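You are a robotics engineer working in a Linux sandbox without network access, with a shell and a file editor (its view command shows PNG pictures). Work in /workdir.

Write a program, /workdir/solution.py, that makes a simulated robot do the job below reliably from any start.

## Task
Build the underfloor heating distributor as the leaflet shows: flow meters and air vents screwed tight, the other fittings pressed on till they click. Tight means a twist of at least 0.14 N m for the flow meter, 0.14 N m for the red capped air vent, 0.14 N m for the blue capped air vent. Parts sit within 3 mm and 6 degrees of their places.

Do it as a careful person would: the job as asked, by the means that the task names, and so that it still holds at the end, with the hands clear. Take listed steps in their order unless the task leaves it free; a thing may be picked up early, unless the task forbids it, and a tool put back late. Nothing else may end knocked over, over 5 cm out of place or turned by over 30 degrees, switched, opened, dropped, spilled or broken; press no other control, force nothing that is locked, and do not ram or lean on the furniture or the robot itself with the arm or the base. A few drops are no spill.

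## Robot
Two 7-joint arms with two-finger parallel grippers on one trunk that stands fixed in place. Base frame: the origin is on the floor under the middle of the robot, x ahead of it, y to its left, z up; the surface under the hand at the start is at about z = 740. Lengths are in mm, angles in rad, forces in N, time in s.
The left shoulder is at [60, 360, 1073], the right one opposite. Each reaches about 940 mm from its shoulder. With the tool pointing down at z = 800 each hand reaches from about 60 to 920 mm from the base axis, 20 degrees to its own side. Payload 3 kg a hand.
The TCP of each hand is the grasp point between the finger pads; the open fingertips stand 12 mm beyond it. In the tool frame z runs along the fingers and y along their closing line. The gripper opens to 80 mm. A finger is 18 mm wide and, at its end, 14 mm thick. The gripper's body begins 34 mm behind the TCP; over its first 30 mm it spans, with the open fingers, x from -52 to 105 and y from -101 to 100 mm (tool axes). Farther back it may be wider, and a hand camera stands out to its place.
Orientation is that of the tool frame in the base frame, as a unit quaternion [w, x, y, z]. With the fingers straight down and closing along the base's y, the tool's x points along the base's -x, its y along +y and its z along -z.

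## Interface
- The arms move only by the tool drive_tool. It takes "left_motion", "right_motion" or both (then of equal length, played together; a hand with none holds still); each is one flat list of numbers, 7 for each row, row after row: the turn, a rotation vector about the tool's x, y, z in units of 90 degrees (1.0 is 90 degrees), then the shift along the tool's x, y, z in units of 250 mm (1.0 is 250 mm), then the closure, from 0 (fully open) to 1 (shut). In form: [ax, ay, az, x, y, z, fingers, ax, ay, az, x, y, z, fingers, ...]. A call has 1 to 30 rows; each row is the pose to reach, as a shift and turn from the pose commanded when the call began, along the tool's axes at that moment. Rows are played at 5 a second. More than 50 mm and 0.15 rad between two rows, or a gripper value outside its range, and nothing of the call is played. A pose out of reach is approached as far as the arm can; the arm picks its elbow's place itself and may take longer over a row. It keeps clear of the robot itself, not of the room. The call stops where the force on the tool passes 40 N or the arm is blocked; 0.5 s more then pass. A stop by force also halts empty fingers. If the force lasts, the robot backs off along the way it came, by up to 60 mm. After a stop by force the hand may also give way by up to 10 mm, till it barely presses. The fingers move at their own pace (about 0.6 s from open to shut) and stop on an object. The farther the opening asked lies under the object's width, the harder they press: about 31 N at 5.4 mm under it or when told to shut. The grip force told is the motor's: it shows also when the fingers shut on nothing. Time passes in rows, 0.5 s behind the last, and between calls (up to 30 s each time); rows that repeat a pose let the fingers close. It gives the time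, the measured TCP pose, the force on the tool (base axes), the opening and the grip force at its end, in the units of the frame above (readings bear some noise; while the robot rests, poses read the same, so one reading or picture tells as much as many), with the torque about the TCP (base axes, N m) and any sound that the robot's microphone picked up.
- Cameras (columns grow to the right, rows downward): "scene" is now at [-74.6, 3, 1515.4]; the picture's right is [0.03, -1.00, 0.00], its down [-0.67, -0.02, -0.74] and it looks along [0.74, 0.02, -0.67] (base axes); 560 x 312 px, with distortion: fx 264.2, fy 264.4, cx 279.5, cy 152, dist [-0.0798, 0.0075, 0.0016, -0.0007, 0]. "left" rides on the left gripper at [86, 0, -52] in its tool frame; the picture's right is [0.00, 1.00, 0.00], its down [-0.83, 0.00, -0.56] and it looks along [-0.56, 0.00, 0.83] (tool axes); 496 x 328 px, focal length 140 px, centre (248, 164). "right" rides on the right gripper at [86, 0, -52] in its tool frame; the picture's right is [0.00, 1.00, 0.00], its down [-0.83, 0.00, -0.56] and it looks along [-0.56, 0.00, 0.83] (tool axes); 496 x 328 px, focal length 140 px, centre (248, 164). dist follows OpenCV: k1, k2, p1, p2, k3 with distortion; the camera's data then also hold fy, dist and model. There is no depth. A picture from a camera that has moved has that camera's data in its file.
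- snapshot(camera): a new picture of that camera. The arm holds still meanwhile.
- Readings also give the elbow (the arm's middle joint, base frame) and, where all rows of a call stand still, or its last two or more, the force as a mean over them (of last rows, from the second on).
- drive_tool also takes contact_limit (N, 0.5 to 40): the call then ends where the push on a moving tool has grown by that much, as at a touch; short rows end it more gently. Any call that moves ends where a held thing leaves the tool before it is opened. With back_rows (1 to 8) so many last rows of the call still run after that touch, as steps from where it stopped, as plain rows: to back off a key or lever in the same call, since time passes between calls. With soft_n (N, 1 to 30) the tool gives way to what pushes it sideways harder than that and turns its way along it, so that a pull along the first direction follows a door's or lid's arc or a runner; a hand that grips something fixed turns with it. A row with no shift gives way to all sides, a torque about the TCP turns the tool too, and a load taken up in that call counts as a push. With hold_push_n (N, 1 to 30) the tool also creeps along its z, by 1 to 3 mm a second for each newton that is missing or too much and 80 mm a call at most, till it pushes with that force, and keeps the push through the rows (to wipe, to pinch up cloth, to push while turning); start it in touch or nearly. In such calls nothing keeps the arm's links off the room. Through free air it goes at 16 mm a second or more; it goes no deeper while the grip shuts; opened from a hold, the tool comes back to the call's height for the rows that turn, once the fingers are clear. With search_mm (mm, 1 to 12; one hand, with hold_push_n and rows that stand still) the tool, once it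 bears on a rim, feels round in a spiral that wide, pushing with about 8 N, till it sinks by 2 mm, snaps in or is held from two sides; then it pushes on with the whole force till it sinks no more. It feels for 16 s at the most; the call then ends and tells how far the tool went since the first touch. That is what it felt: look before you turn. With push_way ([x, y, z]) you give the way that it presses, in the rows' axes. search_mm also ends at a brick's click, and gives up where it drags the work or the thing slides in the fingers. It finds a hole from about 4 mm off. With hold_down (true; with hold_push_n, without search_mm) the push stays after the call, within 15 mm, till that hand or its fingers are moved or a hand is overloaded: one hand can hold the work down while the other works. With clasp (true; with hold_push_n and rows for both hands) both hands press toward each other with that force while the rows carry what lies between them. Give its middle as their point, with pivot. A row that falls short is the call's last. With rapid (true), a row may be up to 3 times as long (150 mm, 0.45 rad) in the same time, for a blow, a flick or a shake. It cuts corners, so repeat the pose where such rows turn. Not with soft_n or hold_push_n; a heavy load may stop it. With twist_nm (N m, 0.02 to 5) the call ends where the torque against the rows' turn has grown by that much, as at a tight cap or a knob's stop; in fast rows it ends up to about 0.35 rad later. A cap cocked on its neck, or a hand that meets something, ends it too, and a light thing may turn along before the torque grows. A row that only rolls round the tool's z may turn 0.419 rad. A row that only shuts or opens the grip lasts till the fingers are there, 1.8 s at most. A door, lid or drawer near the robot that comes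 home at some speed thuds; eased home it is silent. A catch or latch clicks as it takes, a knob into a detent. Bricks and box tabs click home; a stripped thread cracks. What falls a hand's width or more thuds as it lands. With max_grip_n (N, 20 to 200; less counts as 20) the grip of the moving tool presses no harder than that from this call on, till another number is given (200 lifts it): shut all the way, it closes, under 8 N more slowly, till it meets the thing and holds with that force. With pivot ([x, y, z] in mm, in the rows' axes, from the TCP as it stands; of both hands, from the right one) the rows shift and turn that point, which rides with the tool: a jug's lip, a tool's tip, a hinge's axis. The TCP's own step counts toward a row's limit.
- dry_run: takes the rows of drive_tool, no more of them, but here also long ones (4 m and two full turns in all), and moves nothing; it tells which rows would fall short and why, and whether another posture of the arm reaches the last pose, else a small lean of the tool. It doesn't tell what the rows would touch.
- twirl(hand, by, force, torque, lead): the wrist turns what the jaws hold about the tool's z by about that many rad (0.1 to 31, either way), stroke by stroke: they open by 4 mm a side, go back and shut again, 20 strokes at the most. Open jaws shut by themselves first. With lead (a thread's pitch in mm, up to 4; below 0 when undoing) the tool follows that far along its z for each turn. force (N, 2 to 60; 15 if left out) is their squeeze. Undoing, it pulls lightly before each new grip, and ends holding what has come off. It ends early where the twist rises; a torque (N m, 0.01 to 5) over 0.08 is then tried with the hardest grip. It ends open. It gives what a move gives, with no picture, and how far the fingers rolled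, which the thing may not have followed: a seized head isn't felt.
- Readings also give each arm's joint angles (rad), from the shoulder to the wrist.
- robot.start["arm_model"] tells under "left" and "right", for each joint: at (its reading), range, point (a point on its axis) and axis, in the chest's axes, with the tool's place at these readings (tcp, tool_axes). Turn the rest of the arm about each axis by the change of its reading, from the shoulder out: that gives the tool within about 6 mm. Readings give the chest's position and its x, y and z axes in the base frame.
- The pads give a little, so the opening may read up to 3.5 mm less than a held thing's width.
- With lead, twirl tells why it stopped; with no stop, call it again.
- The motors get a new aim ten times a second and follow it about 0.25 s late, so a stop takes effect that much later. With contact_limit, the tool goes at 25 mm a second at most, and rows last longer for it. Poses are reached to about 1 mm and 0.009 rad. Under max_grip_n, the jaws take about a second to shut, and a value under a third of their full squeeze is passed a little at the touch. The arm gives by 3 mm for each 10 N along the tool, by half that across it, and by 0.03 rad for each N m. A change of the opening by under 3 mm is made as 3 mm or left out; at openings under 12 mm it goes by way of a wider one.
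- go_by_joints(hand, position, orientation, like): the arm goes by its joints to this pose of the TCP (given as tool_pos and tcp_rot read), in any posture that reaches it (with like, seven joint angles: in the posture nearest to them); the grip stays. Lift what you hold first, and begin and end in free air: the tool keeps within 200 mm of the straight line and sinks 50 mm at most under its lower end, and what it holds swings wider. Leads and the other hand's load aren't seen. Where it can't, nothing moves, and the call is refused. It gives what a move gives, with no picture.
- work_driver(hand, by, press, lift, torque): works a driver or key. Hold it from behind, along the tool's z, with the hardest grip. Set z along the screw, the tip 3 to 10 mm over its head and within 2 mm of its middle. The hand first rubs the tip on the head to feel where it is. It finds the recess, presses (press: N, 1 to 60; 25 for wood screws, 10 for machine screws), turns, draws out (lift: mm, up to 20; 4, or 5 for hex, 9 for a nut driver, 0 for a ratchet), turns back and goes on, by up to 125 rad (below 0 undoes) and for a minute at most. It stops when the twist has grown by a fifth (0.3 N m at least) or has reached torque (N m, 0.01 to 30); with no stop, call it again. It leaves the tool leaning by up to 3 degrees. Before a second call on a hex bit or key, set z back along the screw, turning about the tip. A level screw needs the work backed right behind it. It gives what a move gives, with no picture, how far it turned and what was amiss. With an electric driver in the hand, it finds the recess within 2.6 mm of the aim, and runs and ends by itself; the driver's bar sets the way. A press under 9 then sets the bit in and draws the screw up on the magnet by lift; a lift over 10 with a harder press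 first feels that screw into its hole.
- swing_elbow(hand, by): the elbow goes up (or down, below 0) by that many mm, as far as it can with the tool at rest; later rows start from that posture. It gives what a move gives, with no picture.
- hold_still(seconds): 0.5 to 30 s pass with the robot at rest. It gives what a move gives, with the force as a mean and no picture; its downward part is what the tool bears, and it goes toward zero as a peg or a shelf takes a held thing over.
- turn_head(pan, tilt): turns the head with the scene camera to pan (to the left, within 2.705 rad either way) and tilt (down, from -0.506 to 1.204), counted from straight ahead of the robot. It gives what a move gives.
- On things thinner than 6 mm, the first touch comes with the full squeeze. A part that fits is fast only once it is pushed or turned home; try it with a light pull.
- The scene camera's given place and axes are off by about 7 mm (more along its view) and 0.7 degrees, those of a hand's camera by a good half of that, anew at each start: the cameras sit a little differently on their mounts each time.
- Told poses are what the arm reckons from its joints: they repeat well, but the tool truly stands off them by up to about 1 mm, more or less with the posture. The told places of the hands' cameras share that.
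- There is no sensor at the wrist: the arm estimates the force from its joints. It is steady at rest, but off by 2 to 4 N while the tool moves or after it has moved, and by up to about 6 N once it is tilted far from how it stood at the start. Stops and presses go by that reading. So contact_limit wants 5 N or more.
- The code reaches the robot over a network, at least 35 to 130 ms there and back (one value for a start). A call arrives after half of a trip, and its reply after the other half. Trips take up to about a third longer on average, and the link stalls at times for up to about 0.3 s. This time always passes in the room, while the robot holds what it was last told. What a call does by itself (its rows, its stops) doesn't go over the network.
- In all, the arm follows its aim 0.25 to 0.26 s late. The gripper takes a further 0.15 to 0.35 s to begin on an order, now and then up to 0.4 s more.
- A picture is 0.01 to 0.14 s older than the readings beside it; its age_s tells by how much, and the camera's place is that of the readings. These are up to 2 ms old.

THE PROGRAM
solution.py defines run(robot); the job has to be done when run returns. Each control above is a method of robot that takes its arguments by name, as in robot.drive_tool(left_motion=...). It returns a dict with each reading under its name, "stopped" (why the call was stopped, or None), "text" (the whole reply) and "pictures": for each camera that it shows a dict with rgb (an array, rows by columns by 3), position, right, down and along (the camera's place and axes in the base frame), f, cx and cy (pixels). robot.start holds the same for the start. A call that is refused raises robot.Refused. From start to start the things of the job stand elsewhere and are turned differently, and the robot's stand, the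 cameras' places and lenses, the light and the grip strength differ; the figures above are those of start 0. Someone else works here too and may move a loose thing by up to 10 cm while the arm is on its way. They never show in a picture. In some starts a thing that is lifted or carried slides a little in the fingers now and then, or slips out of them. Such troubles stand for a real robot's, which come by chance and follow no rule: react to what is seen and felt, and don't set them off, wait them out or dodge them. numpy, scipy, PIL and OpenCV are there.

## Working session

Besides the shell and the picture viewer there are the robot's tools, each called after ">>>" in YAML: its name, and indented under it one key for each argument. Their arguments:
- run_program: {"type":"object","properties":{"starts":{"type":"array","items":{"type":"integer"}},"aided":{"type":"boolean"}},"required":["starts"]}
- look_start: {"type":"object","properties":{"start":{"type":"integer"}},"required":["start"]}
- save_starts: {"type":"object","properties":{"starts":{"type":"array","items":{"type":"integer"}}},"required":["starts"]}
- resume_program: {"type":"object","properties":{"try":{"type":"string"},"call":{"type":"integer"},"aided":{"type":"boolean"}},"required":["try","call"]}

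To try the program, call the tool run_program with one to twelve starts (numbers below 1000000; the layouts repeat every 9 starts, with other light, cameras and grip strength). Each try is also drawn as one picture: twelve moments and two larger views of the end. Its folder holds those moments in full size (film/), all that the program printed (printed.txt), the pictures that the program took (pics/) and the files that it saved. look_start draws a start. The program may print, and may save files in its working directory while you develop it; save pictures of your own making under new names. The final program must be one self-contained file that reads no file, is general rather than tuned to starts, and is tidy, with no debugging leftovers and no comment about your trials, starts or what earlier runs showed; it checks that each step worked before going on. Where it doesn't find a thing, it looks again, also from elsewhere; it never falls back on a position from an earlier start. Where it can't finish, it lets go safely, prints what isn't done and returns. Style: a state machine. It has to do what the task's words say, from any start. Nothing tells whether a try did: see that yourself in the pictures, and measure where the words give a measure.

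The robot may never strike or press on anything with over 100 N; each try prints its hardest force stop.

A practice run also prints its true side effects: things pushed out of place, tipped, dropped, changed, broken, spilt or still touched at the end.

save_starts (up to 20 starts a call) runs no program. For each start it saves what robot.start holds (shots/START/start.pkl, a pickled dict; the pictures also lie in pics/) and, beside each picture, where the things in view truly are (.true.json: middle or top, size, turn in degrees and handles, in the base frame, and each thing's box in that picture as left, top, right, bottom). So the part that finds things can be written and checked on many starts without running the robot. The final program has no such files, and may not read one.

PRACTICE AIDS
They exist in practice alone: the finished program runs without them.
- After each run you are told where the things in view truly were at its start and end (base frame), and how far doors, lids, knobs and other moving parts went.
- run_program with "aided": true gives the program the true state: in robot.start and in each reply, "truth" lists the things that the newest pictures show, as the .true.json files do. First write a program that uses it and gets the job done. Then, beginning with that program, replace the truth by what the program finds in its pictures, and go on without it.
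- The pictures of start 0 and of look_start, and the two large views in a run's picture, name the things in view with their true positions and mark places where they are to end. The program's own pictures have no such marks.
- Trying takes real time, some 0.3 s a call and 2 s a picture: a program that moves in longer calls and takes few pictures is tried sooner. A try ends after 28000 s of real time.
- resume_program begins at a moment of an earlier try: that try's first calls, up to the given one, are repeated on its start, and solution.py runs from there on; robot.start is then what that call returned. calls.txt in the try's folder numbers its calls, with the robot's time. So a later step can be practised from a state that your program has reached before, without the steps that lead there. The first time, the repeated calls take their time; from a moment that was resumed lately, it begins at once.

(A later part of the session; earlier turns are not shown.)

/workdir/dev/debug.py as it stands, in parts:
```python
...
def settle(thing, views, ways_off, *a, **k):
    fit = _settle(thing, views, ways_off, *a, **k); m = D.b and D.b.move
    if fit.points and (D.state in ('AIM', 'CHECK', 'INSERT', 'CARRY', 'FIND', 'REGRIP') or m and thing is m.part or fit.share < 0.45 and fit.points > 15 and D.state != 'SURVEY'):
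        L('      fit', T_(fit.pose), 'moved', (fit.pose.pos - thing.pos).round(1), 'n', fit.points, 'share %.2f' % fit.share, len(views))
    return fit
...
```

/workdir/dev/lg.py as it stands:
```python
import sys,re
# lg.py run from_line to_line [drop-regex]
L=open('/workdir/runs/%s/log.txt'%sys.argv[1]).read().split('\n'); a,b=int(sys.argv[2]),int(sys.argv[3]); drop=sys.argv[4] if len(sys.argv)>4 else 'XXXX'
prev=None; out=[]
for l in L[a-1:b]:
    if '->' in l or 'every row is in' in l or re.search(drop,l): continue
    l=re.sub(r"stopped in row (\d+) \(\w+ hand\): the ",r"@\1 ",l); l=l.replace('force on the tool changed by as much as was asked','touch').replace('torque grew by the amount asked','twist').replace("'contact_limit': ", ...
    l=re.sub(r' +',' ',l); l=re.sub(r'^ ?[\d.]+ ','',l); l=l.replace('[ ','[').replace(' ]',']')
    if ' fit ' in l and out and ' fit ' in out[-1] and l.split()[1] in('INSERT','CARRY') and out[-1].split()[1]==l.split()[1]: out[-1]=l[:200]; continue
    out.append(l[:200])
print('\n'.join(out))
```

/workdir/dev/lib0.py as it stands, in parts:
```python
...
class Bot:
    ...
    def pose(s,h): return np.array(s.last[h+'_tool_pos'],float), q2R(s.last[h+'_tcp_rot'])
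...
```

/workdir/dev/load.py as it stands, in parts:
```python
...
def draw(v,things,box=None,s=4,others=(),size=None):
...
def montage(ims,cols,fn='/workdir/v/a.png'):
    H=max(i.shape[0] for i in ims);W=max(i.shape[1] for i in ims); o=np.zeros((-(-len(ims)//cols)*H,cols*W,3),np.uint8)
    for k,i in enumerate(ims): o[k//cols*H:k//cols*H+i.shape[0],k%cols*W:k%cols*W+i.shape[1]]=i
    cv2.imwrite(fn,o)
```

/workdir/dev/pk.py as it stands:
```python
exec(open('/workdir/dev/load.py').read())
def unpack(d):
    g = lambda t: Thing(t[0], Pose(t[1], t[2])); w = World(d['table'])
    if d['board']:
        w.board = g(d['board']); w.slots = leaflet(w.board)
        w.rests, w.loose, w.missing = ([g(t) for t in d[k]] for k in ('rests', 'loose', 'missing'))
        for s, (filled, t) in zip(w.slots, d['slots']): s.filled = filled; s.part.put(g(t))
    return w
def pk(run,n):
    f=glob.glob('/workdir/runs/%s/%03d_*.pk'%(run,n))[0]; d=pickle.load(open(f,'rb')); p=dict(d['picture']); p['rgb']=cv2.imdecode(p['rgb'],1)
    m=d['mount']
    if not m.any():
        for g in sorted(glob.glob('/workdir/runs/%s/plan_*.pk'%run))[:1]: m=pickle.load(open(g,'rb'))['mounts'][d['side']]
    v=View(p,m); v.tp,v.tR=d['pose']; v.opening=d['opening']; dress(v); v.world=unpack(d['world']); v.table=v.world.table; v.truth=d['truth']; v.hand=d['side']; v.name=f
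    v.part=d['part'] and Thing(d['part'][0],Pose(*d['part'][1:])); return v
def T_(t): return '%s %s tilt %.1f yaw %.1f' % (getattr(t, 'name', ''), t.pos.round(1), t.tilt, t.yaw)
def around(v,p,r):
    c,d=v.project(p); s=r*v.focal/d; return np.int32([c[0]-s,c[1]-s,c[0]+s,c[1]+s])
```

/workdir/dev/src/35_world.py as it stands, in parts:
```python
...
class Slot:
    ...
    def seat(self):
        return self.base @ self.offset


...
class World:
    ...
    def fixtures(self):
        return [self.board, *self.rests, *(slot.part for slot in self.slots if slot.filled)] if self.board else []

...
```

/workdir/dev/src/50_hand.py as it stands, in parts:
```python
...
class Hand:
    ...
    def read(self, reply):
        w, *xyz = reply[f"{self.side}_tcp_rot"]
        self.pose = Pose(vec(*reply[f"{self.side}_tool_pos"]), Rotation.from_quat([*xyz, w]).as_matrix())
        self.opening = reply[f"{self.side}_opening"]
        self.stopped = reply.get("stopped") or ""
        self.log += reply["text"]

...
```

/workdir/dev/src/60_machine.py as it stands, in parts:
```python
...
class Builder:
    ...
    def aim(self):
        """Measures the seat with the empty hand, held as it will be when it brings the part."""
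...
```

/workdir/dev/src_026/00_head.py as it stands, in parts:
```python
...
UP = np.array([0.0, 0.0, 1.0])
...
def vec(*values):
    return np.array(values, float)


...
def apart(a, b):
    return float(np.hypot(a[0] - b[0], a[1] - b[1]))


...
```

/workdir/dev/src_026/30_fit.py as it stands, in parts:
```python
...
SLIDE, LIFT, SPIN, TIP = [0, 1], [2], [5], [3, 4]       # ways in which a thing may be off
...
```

```bash
cd /workdir/dev; cat > offs.py <<'E'
import re,sys,glob,collections
S=collections.defaultdict(list)
for f in sorted(sum((glob.glob('/workdir/runs/%s*/log.txt'%a) for a in sys.argv[2:]),[])):
    cur=None
    for l in open(f):
        m=re.search(r'MOVE (\w+) (.*?) \[.*place \[(.*?)\]\[(.*?)\]',l)
        if m:
            cur=[f.split('/')[-2][-9:].replace('start',''),m.group(1)[0],m.group(2)[:3],'['+' '.join('%.0f'%float(x) for x in m.group(4).split()[:2])+']']
            if 'ASIDE' not in l: S[m.group(2).split()[-1]].append(cur)
        m=re.search(r"AIM +fit .* moved \[(.*?)\] n (\d+) share (\S+)",l)
        if m: cur.append('aim(%s n%s %s)'%(' '.join(m.group(1).split()[:2]),m.group(2),m.group(3)))
        m=re.search(r"INSERT +rise (\S+) off \[(.*?)\]",l)
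        if m: cur.append('%s(%s)'%(m.group(1),','.join(m.group(2).split())))
        m=re.search(r"(PRESS|SCREW) +rise (\S+)",l)
        if m: cur.append(m.group(1)[0]+m.group(2))
for k in sys.argv[1].split(','):
    print(k)
    for c in S[k]: print('  ',' '.join(c[:18]))
E
python3 offs.py wheel,vent,actuator 026 027 | cut -c1-260
```

```text
wheel
   26_1 l red [-45 5] aim(2.3 0.1 n159 0.46) 16.2(-1.3,1.3) 16.7(-0.3,0.8) 17.7(-1.5,1.6) 17.1(0.6,-1.5) 16.9(0.8,1.2) 17.2(1.7,0.8) 16.4(1.6,2.6) 17.4(-0.9,0.2) 16.5(-2.,-1.) 17.1(-2.8,-0.3) 16.7(-0.2,-3.9) 16.8(0.2,-2.1) 19.8(2.1,-1.7)
   26_1 l red [-45 5] aim(3.4 -0.7 n159 0.54) 17.7(-1.6,1.1) 18.3(0.3,0.3) 17.6(0.7,-0.2) 18.1(-2.1,1.6) 20.0(1.1,-1.2) 17.3(0.7,-0.1) 17.8(-1.7,3.) 17.7(0.,-0.2) 17.9(-2.2,-1.5) 17.8(-1.4,-2.4) 16.3(0.6,-2.5) 16.3(0.9,-2.5) 16.3(0.9,-2.5)
   26_1 l red [-45 5] aim(4. -1. n158 0.54) 18.4(-1.3,0.5) 18.2(0.5,-0.3) 18.1(-1.1,1.1) 17.7(-1.4,-0.5) 18.1(-0.8,-0.3) 18.3(-0.3,-0.2) 18.8(2.2,2.7) 19.1(-0.1,-0.6) 18.0(-0.6,0.7) 12.5(-3.7,1.) 17.6(-4.1,0.8) 18.3(-0.3,-2.8) 18.7(0.3,-2.1)
   26_1 l red [-45 10] aim(5.4 -1.8 n152 0.51) 19.7(-1.8,1.9) 19.9(-0.7,0.4) 22.6(-0.2,0.8) 23.2(-1.5,0.1) 23.1(0.,0.3) 23.2(-0.7,-0.7) 20.5(1.3,3.9) 23.7(-1.4,2.5) 23.6(-2.,0.9) 23.6(-3.1,0.3) 22.9(-1.2,-1.9) 24.0(-0.5,-2.6) 22.7(1.,-2.8)
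   26_1 l red [-45 10] aim(5.7 -1.8 n148 0.58) 20.5(-2.5,1.9) 20.1(-1.,1.4) 20.6(-1.1,1.5) 20.5(-1.1,1.5) 20.8(-0.2,0.9) 21.8(-0.2,0.5) 21.9(1.,0.4) 22.0(2.,1.9) 21.1(2.2,2.4) 20.4(0.5,2.1) 19.9(-2.5,1.3) 20.9(-2.9,-0.1) 20.3(-3.2,-1.4)
   26_1 l red [-45 10] aim(6.1 -2.1 n148 0.61) 20.5(-1.9,1.8) 21.5(-0.1,-0.) 20.6(-0.8,1.4) 20.9(-0.6,-1.1) 21.1(-0.8,1.3) 19.7(-0.4,-0.2) 20.4(2.,2.4) 20.6(-1.,2.6) 21.0(-2.3,1.2) 20.8(-3.4,0.2) 23.2(-2.5,-0.9) 26.0(-1.9,-0.8) 27.0(1.4,-2.5)
   26_1 l red [-45 10] aim(4.7 -2.5 n154 0.51) 18.6(-1.6,0.7) 21.1(-0.7,0.6) 24.9(-0.1,-0.8) 24.5(0.4,0.6) 24.1(0.5,-0.4) 23.5(-0.3,3.5) 23.7(-0.3,0.1) 23.1(-2.4,-0.) 23.6(-2.7,-1.9) 24.2(-0.8,-2.) 24.2(0.3,-2.3) 24.4(2.6,-1.6) 24.4(2.6,-1.6)
   26_1 l red [-45 10] aim(6.3 -2.3 n147 0.56)
   26_1 l red [-45 5] aim(3.5 -1.6 n163 0.47) 16.6(-1.2,1.) 16.9(0.6,-0.4) 17.0(-1.6,1.7) 17.0(-0.6,-0.8) 17.2(-0.7,-0.7) 17.8(-1.6,-0.1) 18.0(1.8,-0.7) 17.5(-0.3,0.) 17.2(-2.,1.8) 17.0(-2.5,-0.8) 17.2(-2.5,-1.7) 17.6(-2.2,-1.6) 18.0(1.,-2.8)
   26_1 l red [-45 5] aim(4. -2.4 n153 0.54) 18.7(-1.5,1.2) 19.5(-0.4,0.7) 19.5(0.1,-0.1) 20.1(-1.5,1.3) 20.1(1.1,-0.4) 23.0(-0.3,-0.) 24.4(1.,-0.5) 19.4(-3.5,-0.1) 19.4(-2.6,-1.2) 19.2(-1.8,-2.) 20.5(0.6,-2.8) 21.4(0.5,-1.5) 21.4(0.5,-1.5)
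   26_1 l red [-45 5] aim(1.6 -1.4 n161 0.40) 16.3(-1.3,0.2) 16.2(0.6,0.5) 16.2(-0.8,0.3) 17.0(-0.8,1.5) 16.9(-0.4,-0.6) 16.9(2.5,1.9) 16.1(2.5,0.7) 15.8(-0.7,1.) 9.4(-2.6,1.5) 12.9(-1.7,-1.3) 15.8(-0.2,-3.1) 13.0(0.7,-3.) 13.0(2.2,-1.9)
   26_1 l red [-45 5] aim(4.6 -2.1 n159 0.55) 18.3(-1.9,0.7) 19.2(0.6,0.3) 19.1(-0.8,1.3) 19.7(-1.6,0.) 20.1(-0.7,-1.1) 20.5(0.4,-1.4) 21.1(2.1,-0.4) 23.8(3.4,1.4) 19.7(0.1,0.8) 19.3(-1.9,1.1) 19.3(-3.3,0.7) 19.9(-1.2,-3.) 21.7(-1.3,-1.3)
   26_1 l red [-45 5] aim(3.7 -1.9 n161 0.48) 17.6(-1.5,1.4) 17.9(0.1,-0.5) 18.1(-1.,1.6) 18.5(-1.,0.4) 18.6(-1.4,-1.7) 18.3(1.1,-1.1) 18.3(3.2,-0.8) 18.1(-0.3,0.9) 18.2(-0.2,-0.1) 18.6(-3.3,0.5) 18.3(-2.,-2.3) 18.8(-1.6,-1.5) 20.1(0.5,-1.8)
   26_3 l red [-45 -0] aim(2.5 -1.8 n167 0.47) 17.5(-0.6,1.2) 17.9(-0.5,0.1) 17.5(-0.3,-0.3) 18.0(-0.4,-0.9) 18.1(0.6,-1.1) 18.1(3.3,-0.4) 18.2(-0.7,0.9) 17.5(0.2,1.8) 17.9(-0.7,0.8) 18.2(-2.3,-2.) 18.8(-2.,-1.8) 17.6(1.9,-3.3) 18.3(2.7,-2.)
   26_3 l red [-45 -0] aim(4. -2.5 n169 0.50) 19.2(-1.3,0.5) 19.4(-0.,-0.4) 18.9(-0.5,1.5) 18.8(-0.1,-0.1) 19.0(1.,-1.1) 18.4(3.4,-0.6) 18.7(-0.9,0.2) 18.9(-0.5,2.6) 18.9(-2.1,1.3) 18.6(-2.9,-0.2) 18.2(-2.1,-1.4) 18.3(-0.8,-3.1) 18.1(0.9,-2.4)
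   26_3 l red [-45 -0] aim(3.6 -2.1 n169 0.49) 18.8(-1.,0.6) 19.1(-0.1,-0.) 18.0(-0.6,0.2) 19.1(-0.5,1.2) 18.6(0.7,-0.2) 18.5(-0.4,0.1) 18.2(-0.8,2.1) 6.8(-2.7,1.8) P5.2
   26_3 l blu [-45 -0] aim(2.2 -2.5 n171 0.53) 17.5(-0.7,1.1) 16.9(0.3,-0.1) 16.9(-0.,-0.6) 17.1(-0.9,-0.9) 17.4(0.9,-0.8) 16.5(0.8,-1.2) 5.5(-1.2,1.2) P3.1
   26_4 l red [-45 5] aim(1.5 2. n174 0.50) 16.7(-0.2,0.8) 17.4(-0.5,0.) 17.0(0.6,-0.5) 17.3(-1.5,1.3) 16.8(1.,-0.6) 17.2(0.6,2.6) 17.7(-0.8,3.) 6.1(-2.6,1.3) P4.6
   26_4 l red [-45 10] aim(3.6 2.3 n91 0.69) 34.2(-5.,-1.9) 31.1(1.2,-7.9) 35.6(-5.5,-1.5) 36.5(-7.,-0.5) 35.1(-5.8,-1.2) 36.8(-5.1,-2.2) 38.7(-6.5,-1.3) 38.4(-5.2,-2.5) 39.8(-3.9,-4.6) 41.3(-2.5,-5.7) 44.8(-0.3,-8.3) 44.8(-0.3,-8.3)
   7_11 l red [-45 5] aim(1.8 0.1 n165 0.72) 8.7(0.9,-0.2) 8.6(2.2,-0.5) 8.7(0.3,0.9) 8.6(-0.5,1.7) 8.6(-1.4,-0.3) -0.1(-0.4,-1.8) P-1.4
   7_11 l blu [-45 -0] aim(0.7 0.6 n186 0.74) 8.5(-0.,-0.7) 10.0(1.7,-0.5) 9.8(1.8,0.2) 10.0(-0.5,0.6) 1.7(-1.,-1.3) P-0.5
   7_19 l red [-45 5] aim(-0.6 1.4 n161 0.75) 7.0(0.1,-0.1) 1.3(1.2,-0.3) P0.1
   7_19 l blu [-60 20] aim(0.3 -1. n153 0.54) 10.7(-0.2,0.5) 10.7(1.8,0.7) 10.5(0.9,1.3) 10.5(-1.1,1.1) 10.6(-1.1,-0.) 10.6(-1.,-1.5) 10.5(1.4,-0.9) 10.5(3.,-0.3) 10.3(2.4,1.5) 10.2(1.6,2.7) 2.0(-0.7,3.2) P0.0
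vent
   26_1 r blu [15 -0] aim(0.4 -0.7 n121 0.64) 5.7(-0.2,-0.3) S0.1
   26_1 r red [15 5] aim(1.4 -0.3 n121 0.64) 7.2(-0.1,-0.2) S3.3
   26_3 r blu [30 -0] aim(1.7 -0.3 n115 0.64) 15.1(-2.,-0.3) 12.3(0.,0.) 12.0(0.,1.4) 10.1(-1.4,-0.3) 11.0(-0.5,-0.7) 10.6(0.,-0.4) 11.4(2.2,1.) 11.3(2.8,1.8) 11.0(0.7,2.1) 10.3(0.5,1.4) 9.0(-1.5,0.5) 8.8(-2.,0.2) 12.2(-1.9,-1.6)
   26_3 r blu [30 -0] aim(0.6 -0.3 n115 0.70) 15.5(-2.2,-1.9) 12.9(-0.,0.) 12.7(-0.4,1.3) 10.6(-1.7,0.2) 9.5(-1.,-0.6) 11.3(0.3,-0.7) 12.5(3.6,0.6) 11.8(2.1,1.3) 12.4(0.8,3.2) 12.5(-0.5,2.7) 9.8(-1.2,0.4) 9.4(-1.6,0.2) 9.4(-1.7,-0.4)
   26_3 r blu [30 -0] aim(0.4 -1. n115 0.66) 13.1(-0.7,-0.4) 9.3(0.4,-0.4) 9.0(-0.3,0.6) 6.9(-2.2,-0.6) S5.0
   26_3 r red [15 10] aim(1.1 -0.8 n122 0.68) 12.1(-1.4,0.5) 9.3(-0.3,0.2) 9.3(-0.3,0.8) 6.1(-1.9,-0.3) S-0.0
   26_4 r blu [15 -0] aim(0.1 0.1 n124 0.67) 12.1(-0.6,-0.3) 6.4(-0.4,-0.3) S3.9
   26_4 r red [15 5] aim(0.8 1.5 n125 0.70) 6.1(-0.6,-0.4) S5.4
   7_11 r blu [45 -0] aim(-0.7 -0.4 n112 0.81) 4.9(0.,-0.2) S-0.1
   7_11 r red [45 5] aim(-0.3 1. n112 0.88) 5.0(-0.2,-0.4) S0.9
   7_13 r blu [45 -0] aim(0.7 0.8 n111 0.84) 4.3(-0.,-1.) S-0.2
   7_13 r red [60 5] aim(0.3 0.3 n127 0.83) 4.5(-0.1,-0.9) S0.6
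   7_14 r blu [30 -0] aim(0. -1. n110 0.90) 7.8(0.5,-0.5) 8.4(1.,0.5) 8.0(0.9,0.4) 7.2(0.1,0.8) 9.5(-0.9,-0.4) 4.5(-1.3,-0.4) S0.1
   7_14 r red [45 5] aim(0.5 0.8 n112 0.84) 7.0(-0.5,-0.2) 9.0(1.6,0.1) 9.0(1.2,0.7) 7.9(-0.4,0.2) 4.8(-1.1,-0.4) S0.9
   7_16 r blu [60 -0] aim(0.3 1.7 n122 0.78) 4.6(-0.3,-0.6) S-0.9
   7_16 r red [45 5] aim(0.4 -0. n112 0.85) 6.6(0.1,-0.3) 7.8(1.1,0.) 8.2(0.7,0.6) 7.1(-0.6,0.7) 4.6(-0.9,0.3) S0.4
   7_17 r blu [60 -0] aim(0.7 0.3 n123 0.82) 4.8(-0.2,-0.8) S-0.0
   7_17 r red [45 5] aim(1.2 0.6 n112 0.84) 6.6(-0.2,-0.7) 7.8(0.6,-0.4) 8.9(0.8,2.) 5.1(-0.5,-0.1) S0.4
   7_19 r blu [45 -0] aim(1.2 -0.5 n111 0.88) 7.3(0.1,-0.2) 7.2(1.3,0.2) 4.7(0.4,1.) S0.0
   7_19 r red [45 5] aim(1.9 1.7 n111 0.83) 7.3(-0.,0.3) 8.1(0.7,0.6) 7.8(0.5,0.6) 4.7(-0.7,0.5) S0.9
actuator
   26_1 r act [30 -0] aim(0. -0.3 n310 0.86) 1.5(-0.1,-0.1) P0.3
   26_1 r act [75 25] aim(0.3 0.3 n185 0.84) 0.9(0.1,-0.) P-0.5
   26_1 r act [-60 15] aim(0.4 -1.4 n198 0.86) 2.0(0.2,0.4) P0.6
   26_2 l act [-30 -0] aim(0.4 -1.1 n273 0.71) 2.2(-0.6,-0.1) P0.9
   26_2 r act [60 20] aim(0.1 -0.3 n202 0.77) 1.9(-0.2,0.1) P0.8
   26_3 l act [0 -0] aim(-0.4 0.3 n310 0.85) 1.1(-0.,-0.4) P-0.3
   26_3 r act [60 -0] aim(0.6 -0.8 n192 0.82) 1.1(0.1,-0.1) P-0.3
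   26_3 r act [45 15] aim(0.6 -0.8 n250 0.81) 1.3(-0.,0.3) P0.1
   26_4 r act [30 -0] aim(-0.1 0.1 n312 0.89) 1.7(-0.1,-0.) P0.5
   26_4 r act [60 -0] aim(0.4 -0. n201 0.84) 2.4(-0.1,-0.1) P1.0
   26_4 r act [-60 20] aim(0.4 -0.2 n200 0.90)
   26_4 r act [-60 15] aim(0.3 0. n199 0.81) 0.9(0.4,0.8) P-0.1
   7_11 r act [30 -0] aim(-0.8 -0.8 n312 0.85) 1.7(0.6,0.1) P0.3
   7_11 r act [60 30] aim(-0.6 0. n213 0.86) 1.4(0.1,-0.3) P0.3
   7_11 r act [-60 20] aim(-0.6 -1.1 n195 0.86) 1.5(0.3,-0.) P0.3
   7_13 r act [30 -0] aim(0.4 -0.3 n309 0.60) 1.7(0.2,0.2) P0.3
   7_13 r act [60 -0] aim(0.9 0.4 n201 0.52) 1.6(-0.2,0.) P0.3
   7_13 r act [-60 15] aim(0.6 -0.2 n199 0.75) 9.9(-0.2,0.2) 10.2(2.2,-0.) 9.6(0.8,2.) 9.6(-0.4,2.2) 9.9(-0.7,-0.2) 9.6(-1.,-0.3) 10.1(0.2,-1.1) 9.9(2.9,0.9) 9.4(1.9,1.6) 9.0(0.7,3.2) 1.0(-1.1,3.4) P-4.1
   7_14 r act [-15 -0] aim(0. -0.6 n311 0.93) 1.6(-0.2,0.7) P0.4
   7_14 r act [60 30] aim(0.1 0. n195 0.87) 1.5(0.5,-0.8) P0.4
   7_14 r act [-60 15] aim(0.1 -0.9 n205 0.87) 0.9(-0.,0.1) P-1.4
   7_16 r act [15 -0] aim(0.2 0.9 n309 0.60) 9.2(0.9,0.2) 7.0(0.6,-0.1) 7.0(0.6,0.3) 1.9(-0.2,0.5) P0.7
   7_16 r act [60 -0] aim(0.1 2. n198 0.54)
   7_16 r act [60 -0] aim(-0. 1.8 n198 0.60) 1.5(0.1,-0.9) P0.2
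   7_16 r act [45 5] aim(0.2 1.4 n252 0.58) 2.0(0.1,-0.2) P0.1
   7_17 r act [30 -0] aim(0.1 -0.3 n310 0.86) 1.5(0.3,0.2) P0.6
   7_17 r act [45 -0] aim(0.6 0.2 n223 0.78) 1.7(0.3,-0.3) P0.4
   7_17 r act [-60 10] aim(0.4 -0. n200 0.90) 1.7(0.3,0.) P0.5
   7_19 l act [-30 -0] aim(-0.5 0.2 n288 0.80) 1.5(0.4,-0.) P-0.1
   7_19 r act [60 15] aim(1. 0.6 n200 0.87) 1.1(-0.1,-0.8) P-1.4
   7_19 r act [-60 10] aim(0.7 -1.1 n201 0.88) 1.5(0.1,0.7) P0.2
```

```bash
cd /workdir/dev; grep -n "MOVE.*wheel" -A12 ../runs/027_start19/log.txt ../runs/027_start11/log.txt | grep -E "AIM +look|AIM +fit" | cut -c1-200
```

```text
../runs/027_start19/log.txt-1005- 1272.1 c567 AIM         look 131
../runs/027_start19/log.txt-1007- 1273.8 c569 AIM         look 132
../runs/027_start19/log.txt-1008- 1273.8 c569 AIM            fit red bar [804.8 -25.8 807.7] tilt 0.0 yaw -0.1 moved [-0.6  1.4  0. ] n 161 share 0.75 2
../runs/027_start19/log.txt-1050- 1305.4 c586 AIM         look 137
../runs/027_start19/log.txt-1052- 1307.1 c588 AIM         look 138
../runs/027_start19/log.txt-1053- 1307.1 c588 AIM            fit blue bar [709.8 -26.4 779.7] tilt 0.0 yaw -0.1 moved [ 0.3 -1.   0. ] n 153 share 0.54 2
../runs/027_start11/log.txt-1140- 1438.6 c636 AIM         look 143
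../runs/027_start11/log.txt-1142- 1440.4 c638 AIM         look 144
../runs/027_start11/log.txt-1143- 1440.4 c638 AIM            fit red bar [808.4 -25.1 807.3] tilt 0.0 yaw 0.0 moved [1.8 0.1 0. ] n 165 share 0.72 2
../runs/027_start11/log.txt-1201- 1487.1 c663 AIM         look 149
../runs/027_start11/log.txt-1203- 1488.8 c665 AIM         look 150
../runs/027_start11/log.txt-1204- 1488.8 c665 AIM            fit blue bar [711.3 -23.1 779.3] tilt 0.0 yaw 0.0 moved [0.7 0.6 0. ] n 186 share 0.74 2
```

```bash
cd /workdir/dev; cat > t22.py <<'E'
exec(open('pk.py').read())
ims=[]
for run,ns,col in (('027_start19',(131,132),'red'),('027_start19',(137,138),'blue'),('027_start11',(143,144),'red'),('027_start11',(149,150),'blue')):
    V=[pk(run,n) for n in ns]; w=V[0].world
    slot=[s for s in w.slots if s.name==col+' wheel'][0]
    fit=settle(slot.base,V,SLIDE,w.things,(slot.seat.pos,40))
    for v in V:
        ims.append(draw(v,[fit.pose],around(v,slot.seat.pos,45),others=w.things,size=380))
montage(ims,4)
E
python3 t22.py
```

```text
(no output)
```

View /workdir/v/a.png

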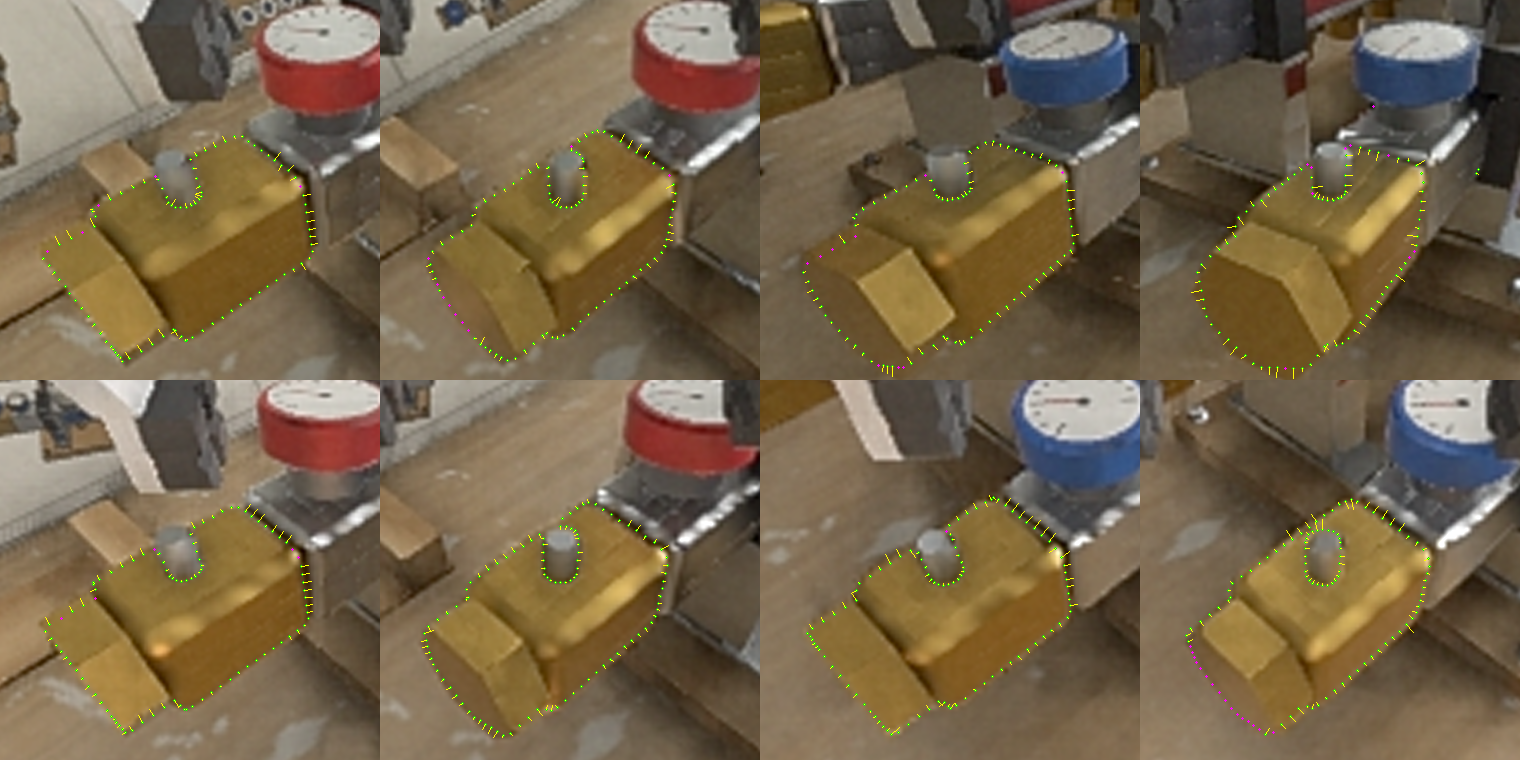

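```bash
cd /workdir/dev; cat > t23.py <<'E'
exec(open('pk.py').read())
import re,collections
def cases(runs):
  for f in sorted(sum((glob.glob('/workdir/runs/%s*/log.txt'%a) for a in runs),[])):
    run=f.split('/')[-2]; c=None
    for l in open(f):
        m=re.search(r'MOVE (\w+) (.*?) \[.*place \[(.*?)\]\[(.*?)\] (\w+)',l)
        if m: c=dict(run=run,name=m.group(2),looks=[],place=vec(*m.group(3).split()),ang=vec(*m.group(4).split()),n=0)
        if not c: continue
        m=re.search(r'AIM +look (\d+)',l)
        if m: c['looks'].append(int(m.group(1)))
        m=re.search(r'AIM +fit .*? \[(.*?)\].* moved \[(.*?)\]',l)
        if m: c['moved']=vec(*m.group(2).split())
        m=re.search(r'INSERT +rise (\S+) off \[(.*?)\]',l)
        if m: c['off']=vec(*m.group(2).split()); c['n']+=1
        m=re.search(r'CHECK +look (\d+) (.*)',l)
        if m and 'off' in c:
            c['truth']=[vec(*map(float,x)) for x in re.findall(r'\[(\S+), (\S+)\]',m.group(2))]; yield c; c=None
if __name__=='__main__':
  for c in cases(['027']):
    if c['name'].split()[-1] not in sys.argv[1].split(','): continue
    V=[pk(c['run'],n) for n in c['looks']]; w=V[0].world
    slot=min([s for s in w.slots if s.name==c['name'] and not s.filled],key=lambda s:apart(s.seat.pos,c['place']))
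    f0=settle(slot.base,V,SLIDE,w.things,(slot.seat.pos,40)); s0=(f0.pose@slot.offset).pos
    out=[]
    for r,vs in ((14,V),(14,V[1:]),(14,V[:1])):
        f=settle(f0.pose,vs,SLIDE,w.fixtures[:3]+[t for t in w.things if t is not slot.base],(s0+4*UP,r),(3,2,1.5)); out.append('%s n%d %.2f'%((f.pose.pos-f0.pose.pos)[:2].round(1),f.points,f.share))
    print(c['run'][-2:],c['name'],c['ang'][:2].round(),'n',c['n'],'off',c['off'],'|',' | '.join(out), 'truth',[(t-s0[:2]).round(1) for t in c['truth'] if apart(t,s0)<10])
E
python3 t23.py wheel,vent,thermometer
```

```text
11 blue vent [45. -0.] n 1 off [ 0.  -0.2] | [ 0.1 -0.1] n52 0.81 | [0.7 0.2] n26 0.73 | [ 0.  -0.2] n26 0.96 truth [array([1. , 0.2])]
11 red vent [45.  5.] n 1 off [-0.2 -0.4] | [-0.2 -0.1] n52 0.96 | [-0.4  0. ] n26 0.96 | [0.3 0. ] n26 1.00 truth [array([-0.3,  0.1])]
11 red thermometer [-75.  15.] n 7 off [-1.3 -0.9] | [-0.2  0.4] n52 0.88 | [-0.1  0.1] n26 0.96 | [-0.6  0.7] n26 0.81 truth [array([-0.2, -3.4])]
11 blue thermometer [75.  5.] n 1 off [-0.2  0. ] | [-0.1  0.1] n52 0.96 | [-0.1  0.4] n26 1.00 | [-0.1 -0.2] n26 0.92 truth [array([0.3, 0.5])]
13 blue vent [45. -0.] n 1 off [-0. -1.] | [-0.2 -0.4] n52 0.92 | [-0.1 -0.5] n26 0.85 | [-0.3 -0.2] n26 0.92 truth [array([-0.5, -1.7])]
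13 red vent [60.  5.] n 1 off [-0.1 -0.9] | [-0.1 -0. ] n52 0.87 | [-0.3  0.1] n26 0.81 | [ 0.1 -0.2] n26 0.92 truth [array([-0.2, -1.2])]
13 red thermometer [-75.  15.] n 1 off [ 0.3 -0.1] | [-0.1 -0.3] n52 0.75 | [-0.  -0.7] n26 0.73 | [-0.4  0.2] n26 0.81 truth [array([ 1.2, -1.5])]
14 blue vent [30. -0.] n 6 off [-1.3 -0.4] | [-0.2 -0.3] n52 0.90 | [-0.1 -0.6] n26 0.92 | [-0.3 -0. ] n26 1.00 truth [array([-1.2,  0.2])]
14 red vent [45.  5.] n 5 off [-1.1 -0.4] | [-0.2 -0.1] n52 0.94 | [-0.3  0.1] n26 0.96 | [-0.1 -0.2] n26 0.88 truth [array([-0.7,  0.4])]
14 red thermometer [-75.  15.] n 2 off [0.2 0.9] | [-0.2  0.3] n52 0.83 | [-0.4 -0. ] n26 0.88 | [-0.3  0.5] n26 0.81 truth [array([-1.3,  3.1])]
16 blue vent [60. -0.] n 1 off [-0.3 -0.6] | [ 0.2 -0. ] n52 0.75 | [ 0.4 -0.2] n26 0.65 | [0.3 0.2] n26 0.85 truth [array([-0.1, -1.4])]
16 red vent [45.  5.] n 5 off [-0.9  0.3] | [-0.  -0.2] n52 0.88 | [-0.  -0.5] n26 0.81 | [-0.  -0.1] n26 0.96 truth [array([-1.2, -1.8])]
16 red thermometer [-75.  15.] n 6 off [-1.7 -0.7] | [-0.3  0.3] n52 0.75 | [-0.4  0.1] n26 0.81 | [-0.3  0.4] n26 0.77 truth [array([-1.8, -1.5])]
16 red thermometer [-75.  15.] n 2 off [0.5 0.5] | [-0.2  0.3] n52 0.79 | [-0.2  0.2] n26 0.81 | [-0.1  0.4] n26 0.85 truth [array([-0.9,  4.2])]
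17 blue vent [60. -0.] n 1 off [-0.2 -0.8] | [-0.   0.1] n52 0.90 | [-0.2  0.1] n26 0.92 | [0.1 0.1] n26 0.88 truth [array([-1.2,  0.6])]
17 red vent [45.  5.] n 4 off [-0.5 -0.1] | [0.1 0.1] n52 0.96 | [-0.2 -0. ] n26 0.88 | [0.4 0.2] n26 0.96 truth [array([-0.7,  0.7])]
17 red thermometer [-75.  20.] n 2 off [ 0.4 -1.5] | [-0.  -0.2] n52 0.83 | [ 0.1 -0.7] n26 0.77 | [-0.3  0.3] n26 0.96 truth [array([-0.4,  2.7])]
19 blue vent [45. -0.] n 3 off [0.4 1. ] | [ 0.  -0.2] n52 0.92 | [-0.  -0.4] n26 0.85 | [ 0.2 -0. ] n26 0.96 truth [array([-0.4,  1.9])]
19 red vent [45.  5.] n 4 off [-0.7  0.5] | [ 0.1 -0.1] n52 0.94 | [-0.1 -0. ] n26 0.88 | [ 0.1 -0.1] n26 0.96 truth [array([-0.1,  1.5])]
19 red thermometer [-75.  15.] n 1 off [0.5 0.2] | [0.1 0.1] n52 0.83 | [-0.   0.3] n26 0.88 | [ 0.1 -0.1] n26 0.85 truth [array([1.1, 0.3])]
19 blue thermometer [75.  5.] n 1 off [-0.2 -0.3] | [0.  0.2] n52 0.98 | [0. 0.] n26 1.00 | [0.  0.4] n26 0.92 truth [array([-1.3, -0.3])]
```

```bash
cd /workdir/dev; sed -i "s/CHECK +look (\\\\d+) (.\*)/CHECK +look (\\\\d+)(.*)/" t23.py; python3 t23.py wheel; python3 lg.py 027_start19 1046 1120 | cut -c1-200
```

```text
11 red wheel [-45.   5.] n 6 off [-0.4 -1.8] | [ 0.1 -0.1] n43 0.95 | [0.1 0.4] n24 0.88 | [ 0.4 -0.4] n19 0.84 truth []
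11 blue wheel [-45.  -0.] n 5 off [-1.  -1.3] | [ 0.3 -0.3] n48 0.85 | [ 0.1 -0.5] n28 0.93 | [ 0.4 -0.1] n20 0.90 truth []
19 red wheel [-45.   5.] n 2 off [ 1.2 -0.3] | [ 0.6 -0.1] n40 0.85 | [ 0.3 -0.1] n22 0.86 | [ 1.3 -0.5] n18 0.72 truth []
19 blue wheel [-60.  20.] n 11 off [-0.7  3.2] | [ 0.3 -1. ] n39 0.64 | [-0.2 -1.5] n18 0.78 | [ 0.8 -0.5] n18 0.78 truth []
c584 PLAN MOVE left blue wheel [854.6 434.4 739.7] tilt 0.0 yaw -53.3 pick [853.5 434.8 758.][-23.3 20. 0.] place [709.2 147.6 830.][-60.1 20. -0.] slot score 5.8
c585 AIM drive l 8 [670.2 124.1 859.8] [-59.8 19.6 0.1] o 60.7 F [-1.3, 0.0, -0.6] Tz 0.05 
c586 AIM look 137
c587 AIM drive l 5 [709.1 148.4 859.6] [-60.2 20. -0.3] o 60.7 F [-2.3, -0.2, -1.2] Tz 0.15 
c588 AIM look 138
c588 AIM fit blue bar [709.8 -26.4 779.7] tilt 0.0 yaw -0.1 moved [0.3 -1. 0.] n 153 share 0.54 2
c589 PICK drive l 12 [853.7 433.9 826.5] [-23.1 20.1 -0.4] o 54.4 F [-2.5, 1.4, -0.8] Tz 0.05 
c590 PICK look 139
c590 PICK fit blue wheel [854.6 433.9 739.7] tilt 0.0 yaw -53.3 moved [0. -0.5 0.] n 90 share 0.93 1
c591 PICK drive l 8 {cl8.0} [854.2 434.3 757.5] [-23.4 20.4 0.5] o 54.4 F [-1.4, -0.4, 1.1] Tz 0.05 
c592 PICK look 140
c592 PICK fit blue wheel [853.3 434.5 739.7] tilt 0.0 yaw -53.3 moved [-1.4 0.6 0.] n 79 share 0.59 1
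c592 PICK fit blue wheel [854.4 433.9 739.7] tilt 0.0 yaw -53.3 moved [-0.2 0.1 0.] n 169 share 0.77 2
c593 PICK drive l 2 {g200} [854.2 434.3 757.4] [-23.4 20.4 0.5] o 38.5 F [-1.5, -0.4, 0.9] Tz 0.06 
c593 PICK hold [5.8 0. 16.7] planned [5.1 -0. 17.6]
c594 CARRY drive l 16 [709.7 145.9 862.1] [-60.1 20.5 -0.3] o 38.5 F [-0.9, 0.1, -1.0] Tz 0.19 
c595 CARRY look 141
c595 CARRY fit blue wheel [708.2 148.3 844.5] tilt 6.1 yaw -90.3 moved [-0.8 1.4 0.4] n 77 share 0.53 1
c596 INSERT drive l 15 {cl8.0} [710.4 145.2 840.2] [-60.2 26.3 0.2] o 38.5 F [-0.9, -0.1, 1.3] Tz 0.06 ['@9 touch']
c596 INSERT rise 10.7 off [-0.2 0.5] tries 16
c597 INSERT drive l 2 {cl8} [710.5 144.9 842.3] [-60.3 26.4 0.2] o 38.5 F [-1.6, -0.3, 0.1] Tz 0.06 
c598 INSERT drive l 13 {cl8.0} [712.4 145.4 840.2] [-60.1 26.9 -0.1] o 38.5 F [-2.1, -0.1, 0.1] Tz 0.12 ['@8 touch']
c598 INSERT rise 10.7 off [1.8 0.7] tries 15
c599 INSERT drive l 2 {cl8} [712.2 145.3 842.5] [-60.1 26.9 -0.1] o 38.5 F [-2.5, -0.3, -1.0] Tz 0.07 
c600 INSERT drive l 13 {cl8.0} [711.5 146. 840.] [-60.1 26.2 -0.3] o 38.5 F [-2.1, 0.0, 0.4] Tz 0.21 ['@8 touch']
c600 INSERT rise 10.5 off [0.9 1.3] tries 14
c601 INSERT drive l 3 {cl8} [711.6 146. 842.6] [-60. 26.2 -0.3] o 38.5 F [-2.6, 0.3, -1.3] Tz -0.03 
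c602 INSERT drive l 13 {cl8.0} [709.5 145.8 840.] [-60.1 26.8 0.] o 38.5 F [-2.4, -0.3, -0.2] Tz 0.15 ['@8 touch']
c602 INSERT rise 10.5 off [-1.1 1.1] tries 13
c603 INSERT drive l 3 {cl8} [709.6 145.8 841.9] [-60.1 26.8 0.] o 38.5 F [-2.6, -0.8, -1.3] Tz 0.16 
c604 INSERT drive l 13 {cl8.0} [709.5 144.7 840.1] [-60.1 26.8 0.] o 38.5 F [-2.6, -0.1, -0.4] Tz 0.22 ['@6 touch']
c604 INSERT rise 10.6 off [-1.1 -0.] tries 12
c605 INSERT drive l 2 {cl8} [709.4 144.8 842.7] [-60.1 26.8 0.] o 38.5 F [-2.7, -1.0, -1.3] Tz 0.18 
c606 INSERT drive l 13 {cl8.0} [709.6 143.2 840.1] [-60.3 26.6 0.3] o 38.5 F [-2.0, -0.1, 1.0] Tz 0.22 ['@8 touch']
c606 INSERT rise 10.6 off [-1. -1.5] tries 11
c607 INSERT drive l 2 {cl8} [709.3 143.3 842.1] [-60.3 26.6 0.3] o 38.5 F [-1.7, -0.6, -0.4] Tz 0.15 
c608 INSERT drive l 13 {cl8.0} [712. 143.8 840.] [-59.8 26.6 -0.5] o 38.5 F [-1.6, -0.5, 0.5] Tz 0.12 ['@8 touch']
c608 INSERT rise 10.5 off [1.4 -0.9] tries 10
c609 INSERT drive l 3 {cl8} [711.8 143.8 841.9] [-59.8 26.6 -0.4] o 38.5 F [-1.2, -1.0, -0.9] Tz 0.1 
c610 INSERT drive l 13 {cl8.0} [713.6 144.4 840.] [-60.3 26.6 0.3] o 38.5 F [-1.6, -0.6, -0.1] Tz 0.2 ['@8 touch']
c610 INSERT rise 10.5 off [3. -0.3] tries 9
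c611 INSERT drive l 3 {cl8} [713.4 144.3 842.] [-60.3 26.6 0.3] o 38.5 F [-1.8, -0.2, -0.9] Tz 0.1 
c612 INSERT drive l 13 {cl8.0} [713. 146.2 839.8] [-60. 26.5 -0.2] o 38.5 F [-2.0, -0.2, -0.7] Tz 0.1 ['@8 touch']
c612 INSERT rise 10.3 off [2.4 1.5] tries 8
c613 INSERT drive l 3 {cl8} [712.9 146.3 842.1] [-60. 26.5 -0.2] o 38.5 F [-1.4, -0.6, -2.0] Tz 0.07 
c614 INSERT drive l 13 {cl8.0} [712.2 147.4 839.7] [-60. 26.5 -0.2] o 38.5 F [-0.7, -0.1, -0.7] Tz 0.01 ['@8 touch']
c614 INSERT rise 10.2 off [1.6 2.7] tries 7
c615 INSERT drive l 3 {cl8} [711.9 147.4 842.3] [-60. 26.5 -0.2] o 38.5 F [-0.6, 0.2, -1.6] Tz -0.09 
c616 INSERT drive l 13 {cl8.0} [709.9 147.9 831.5] [-60.2 26.8 0.3] o 38.5 F [-1.2, 0.0, 0.9] Tz 0.02 ['@12 touch']
c616 INSERT rise 2.0 off [-0.7 3.2] tries 6
c617 PRESS drive l 17 {cl28} [709.9 147.7 829.5] [-60.4 26.8 0.6] o 38.5 F [-1.8, 0.2, 0.7] Tz 0.11 ['heard: snap', '@13 touch']
c617 PRESS rise 0.0
```

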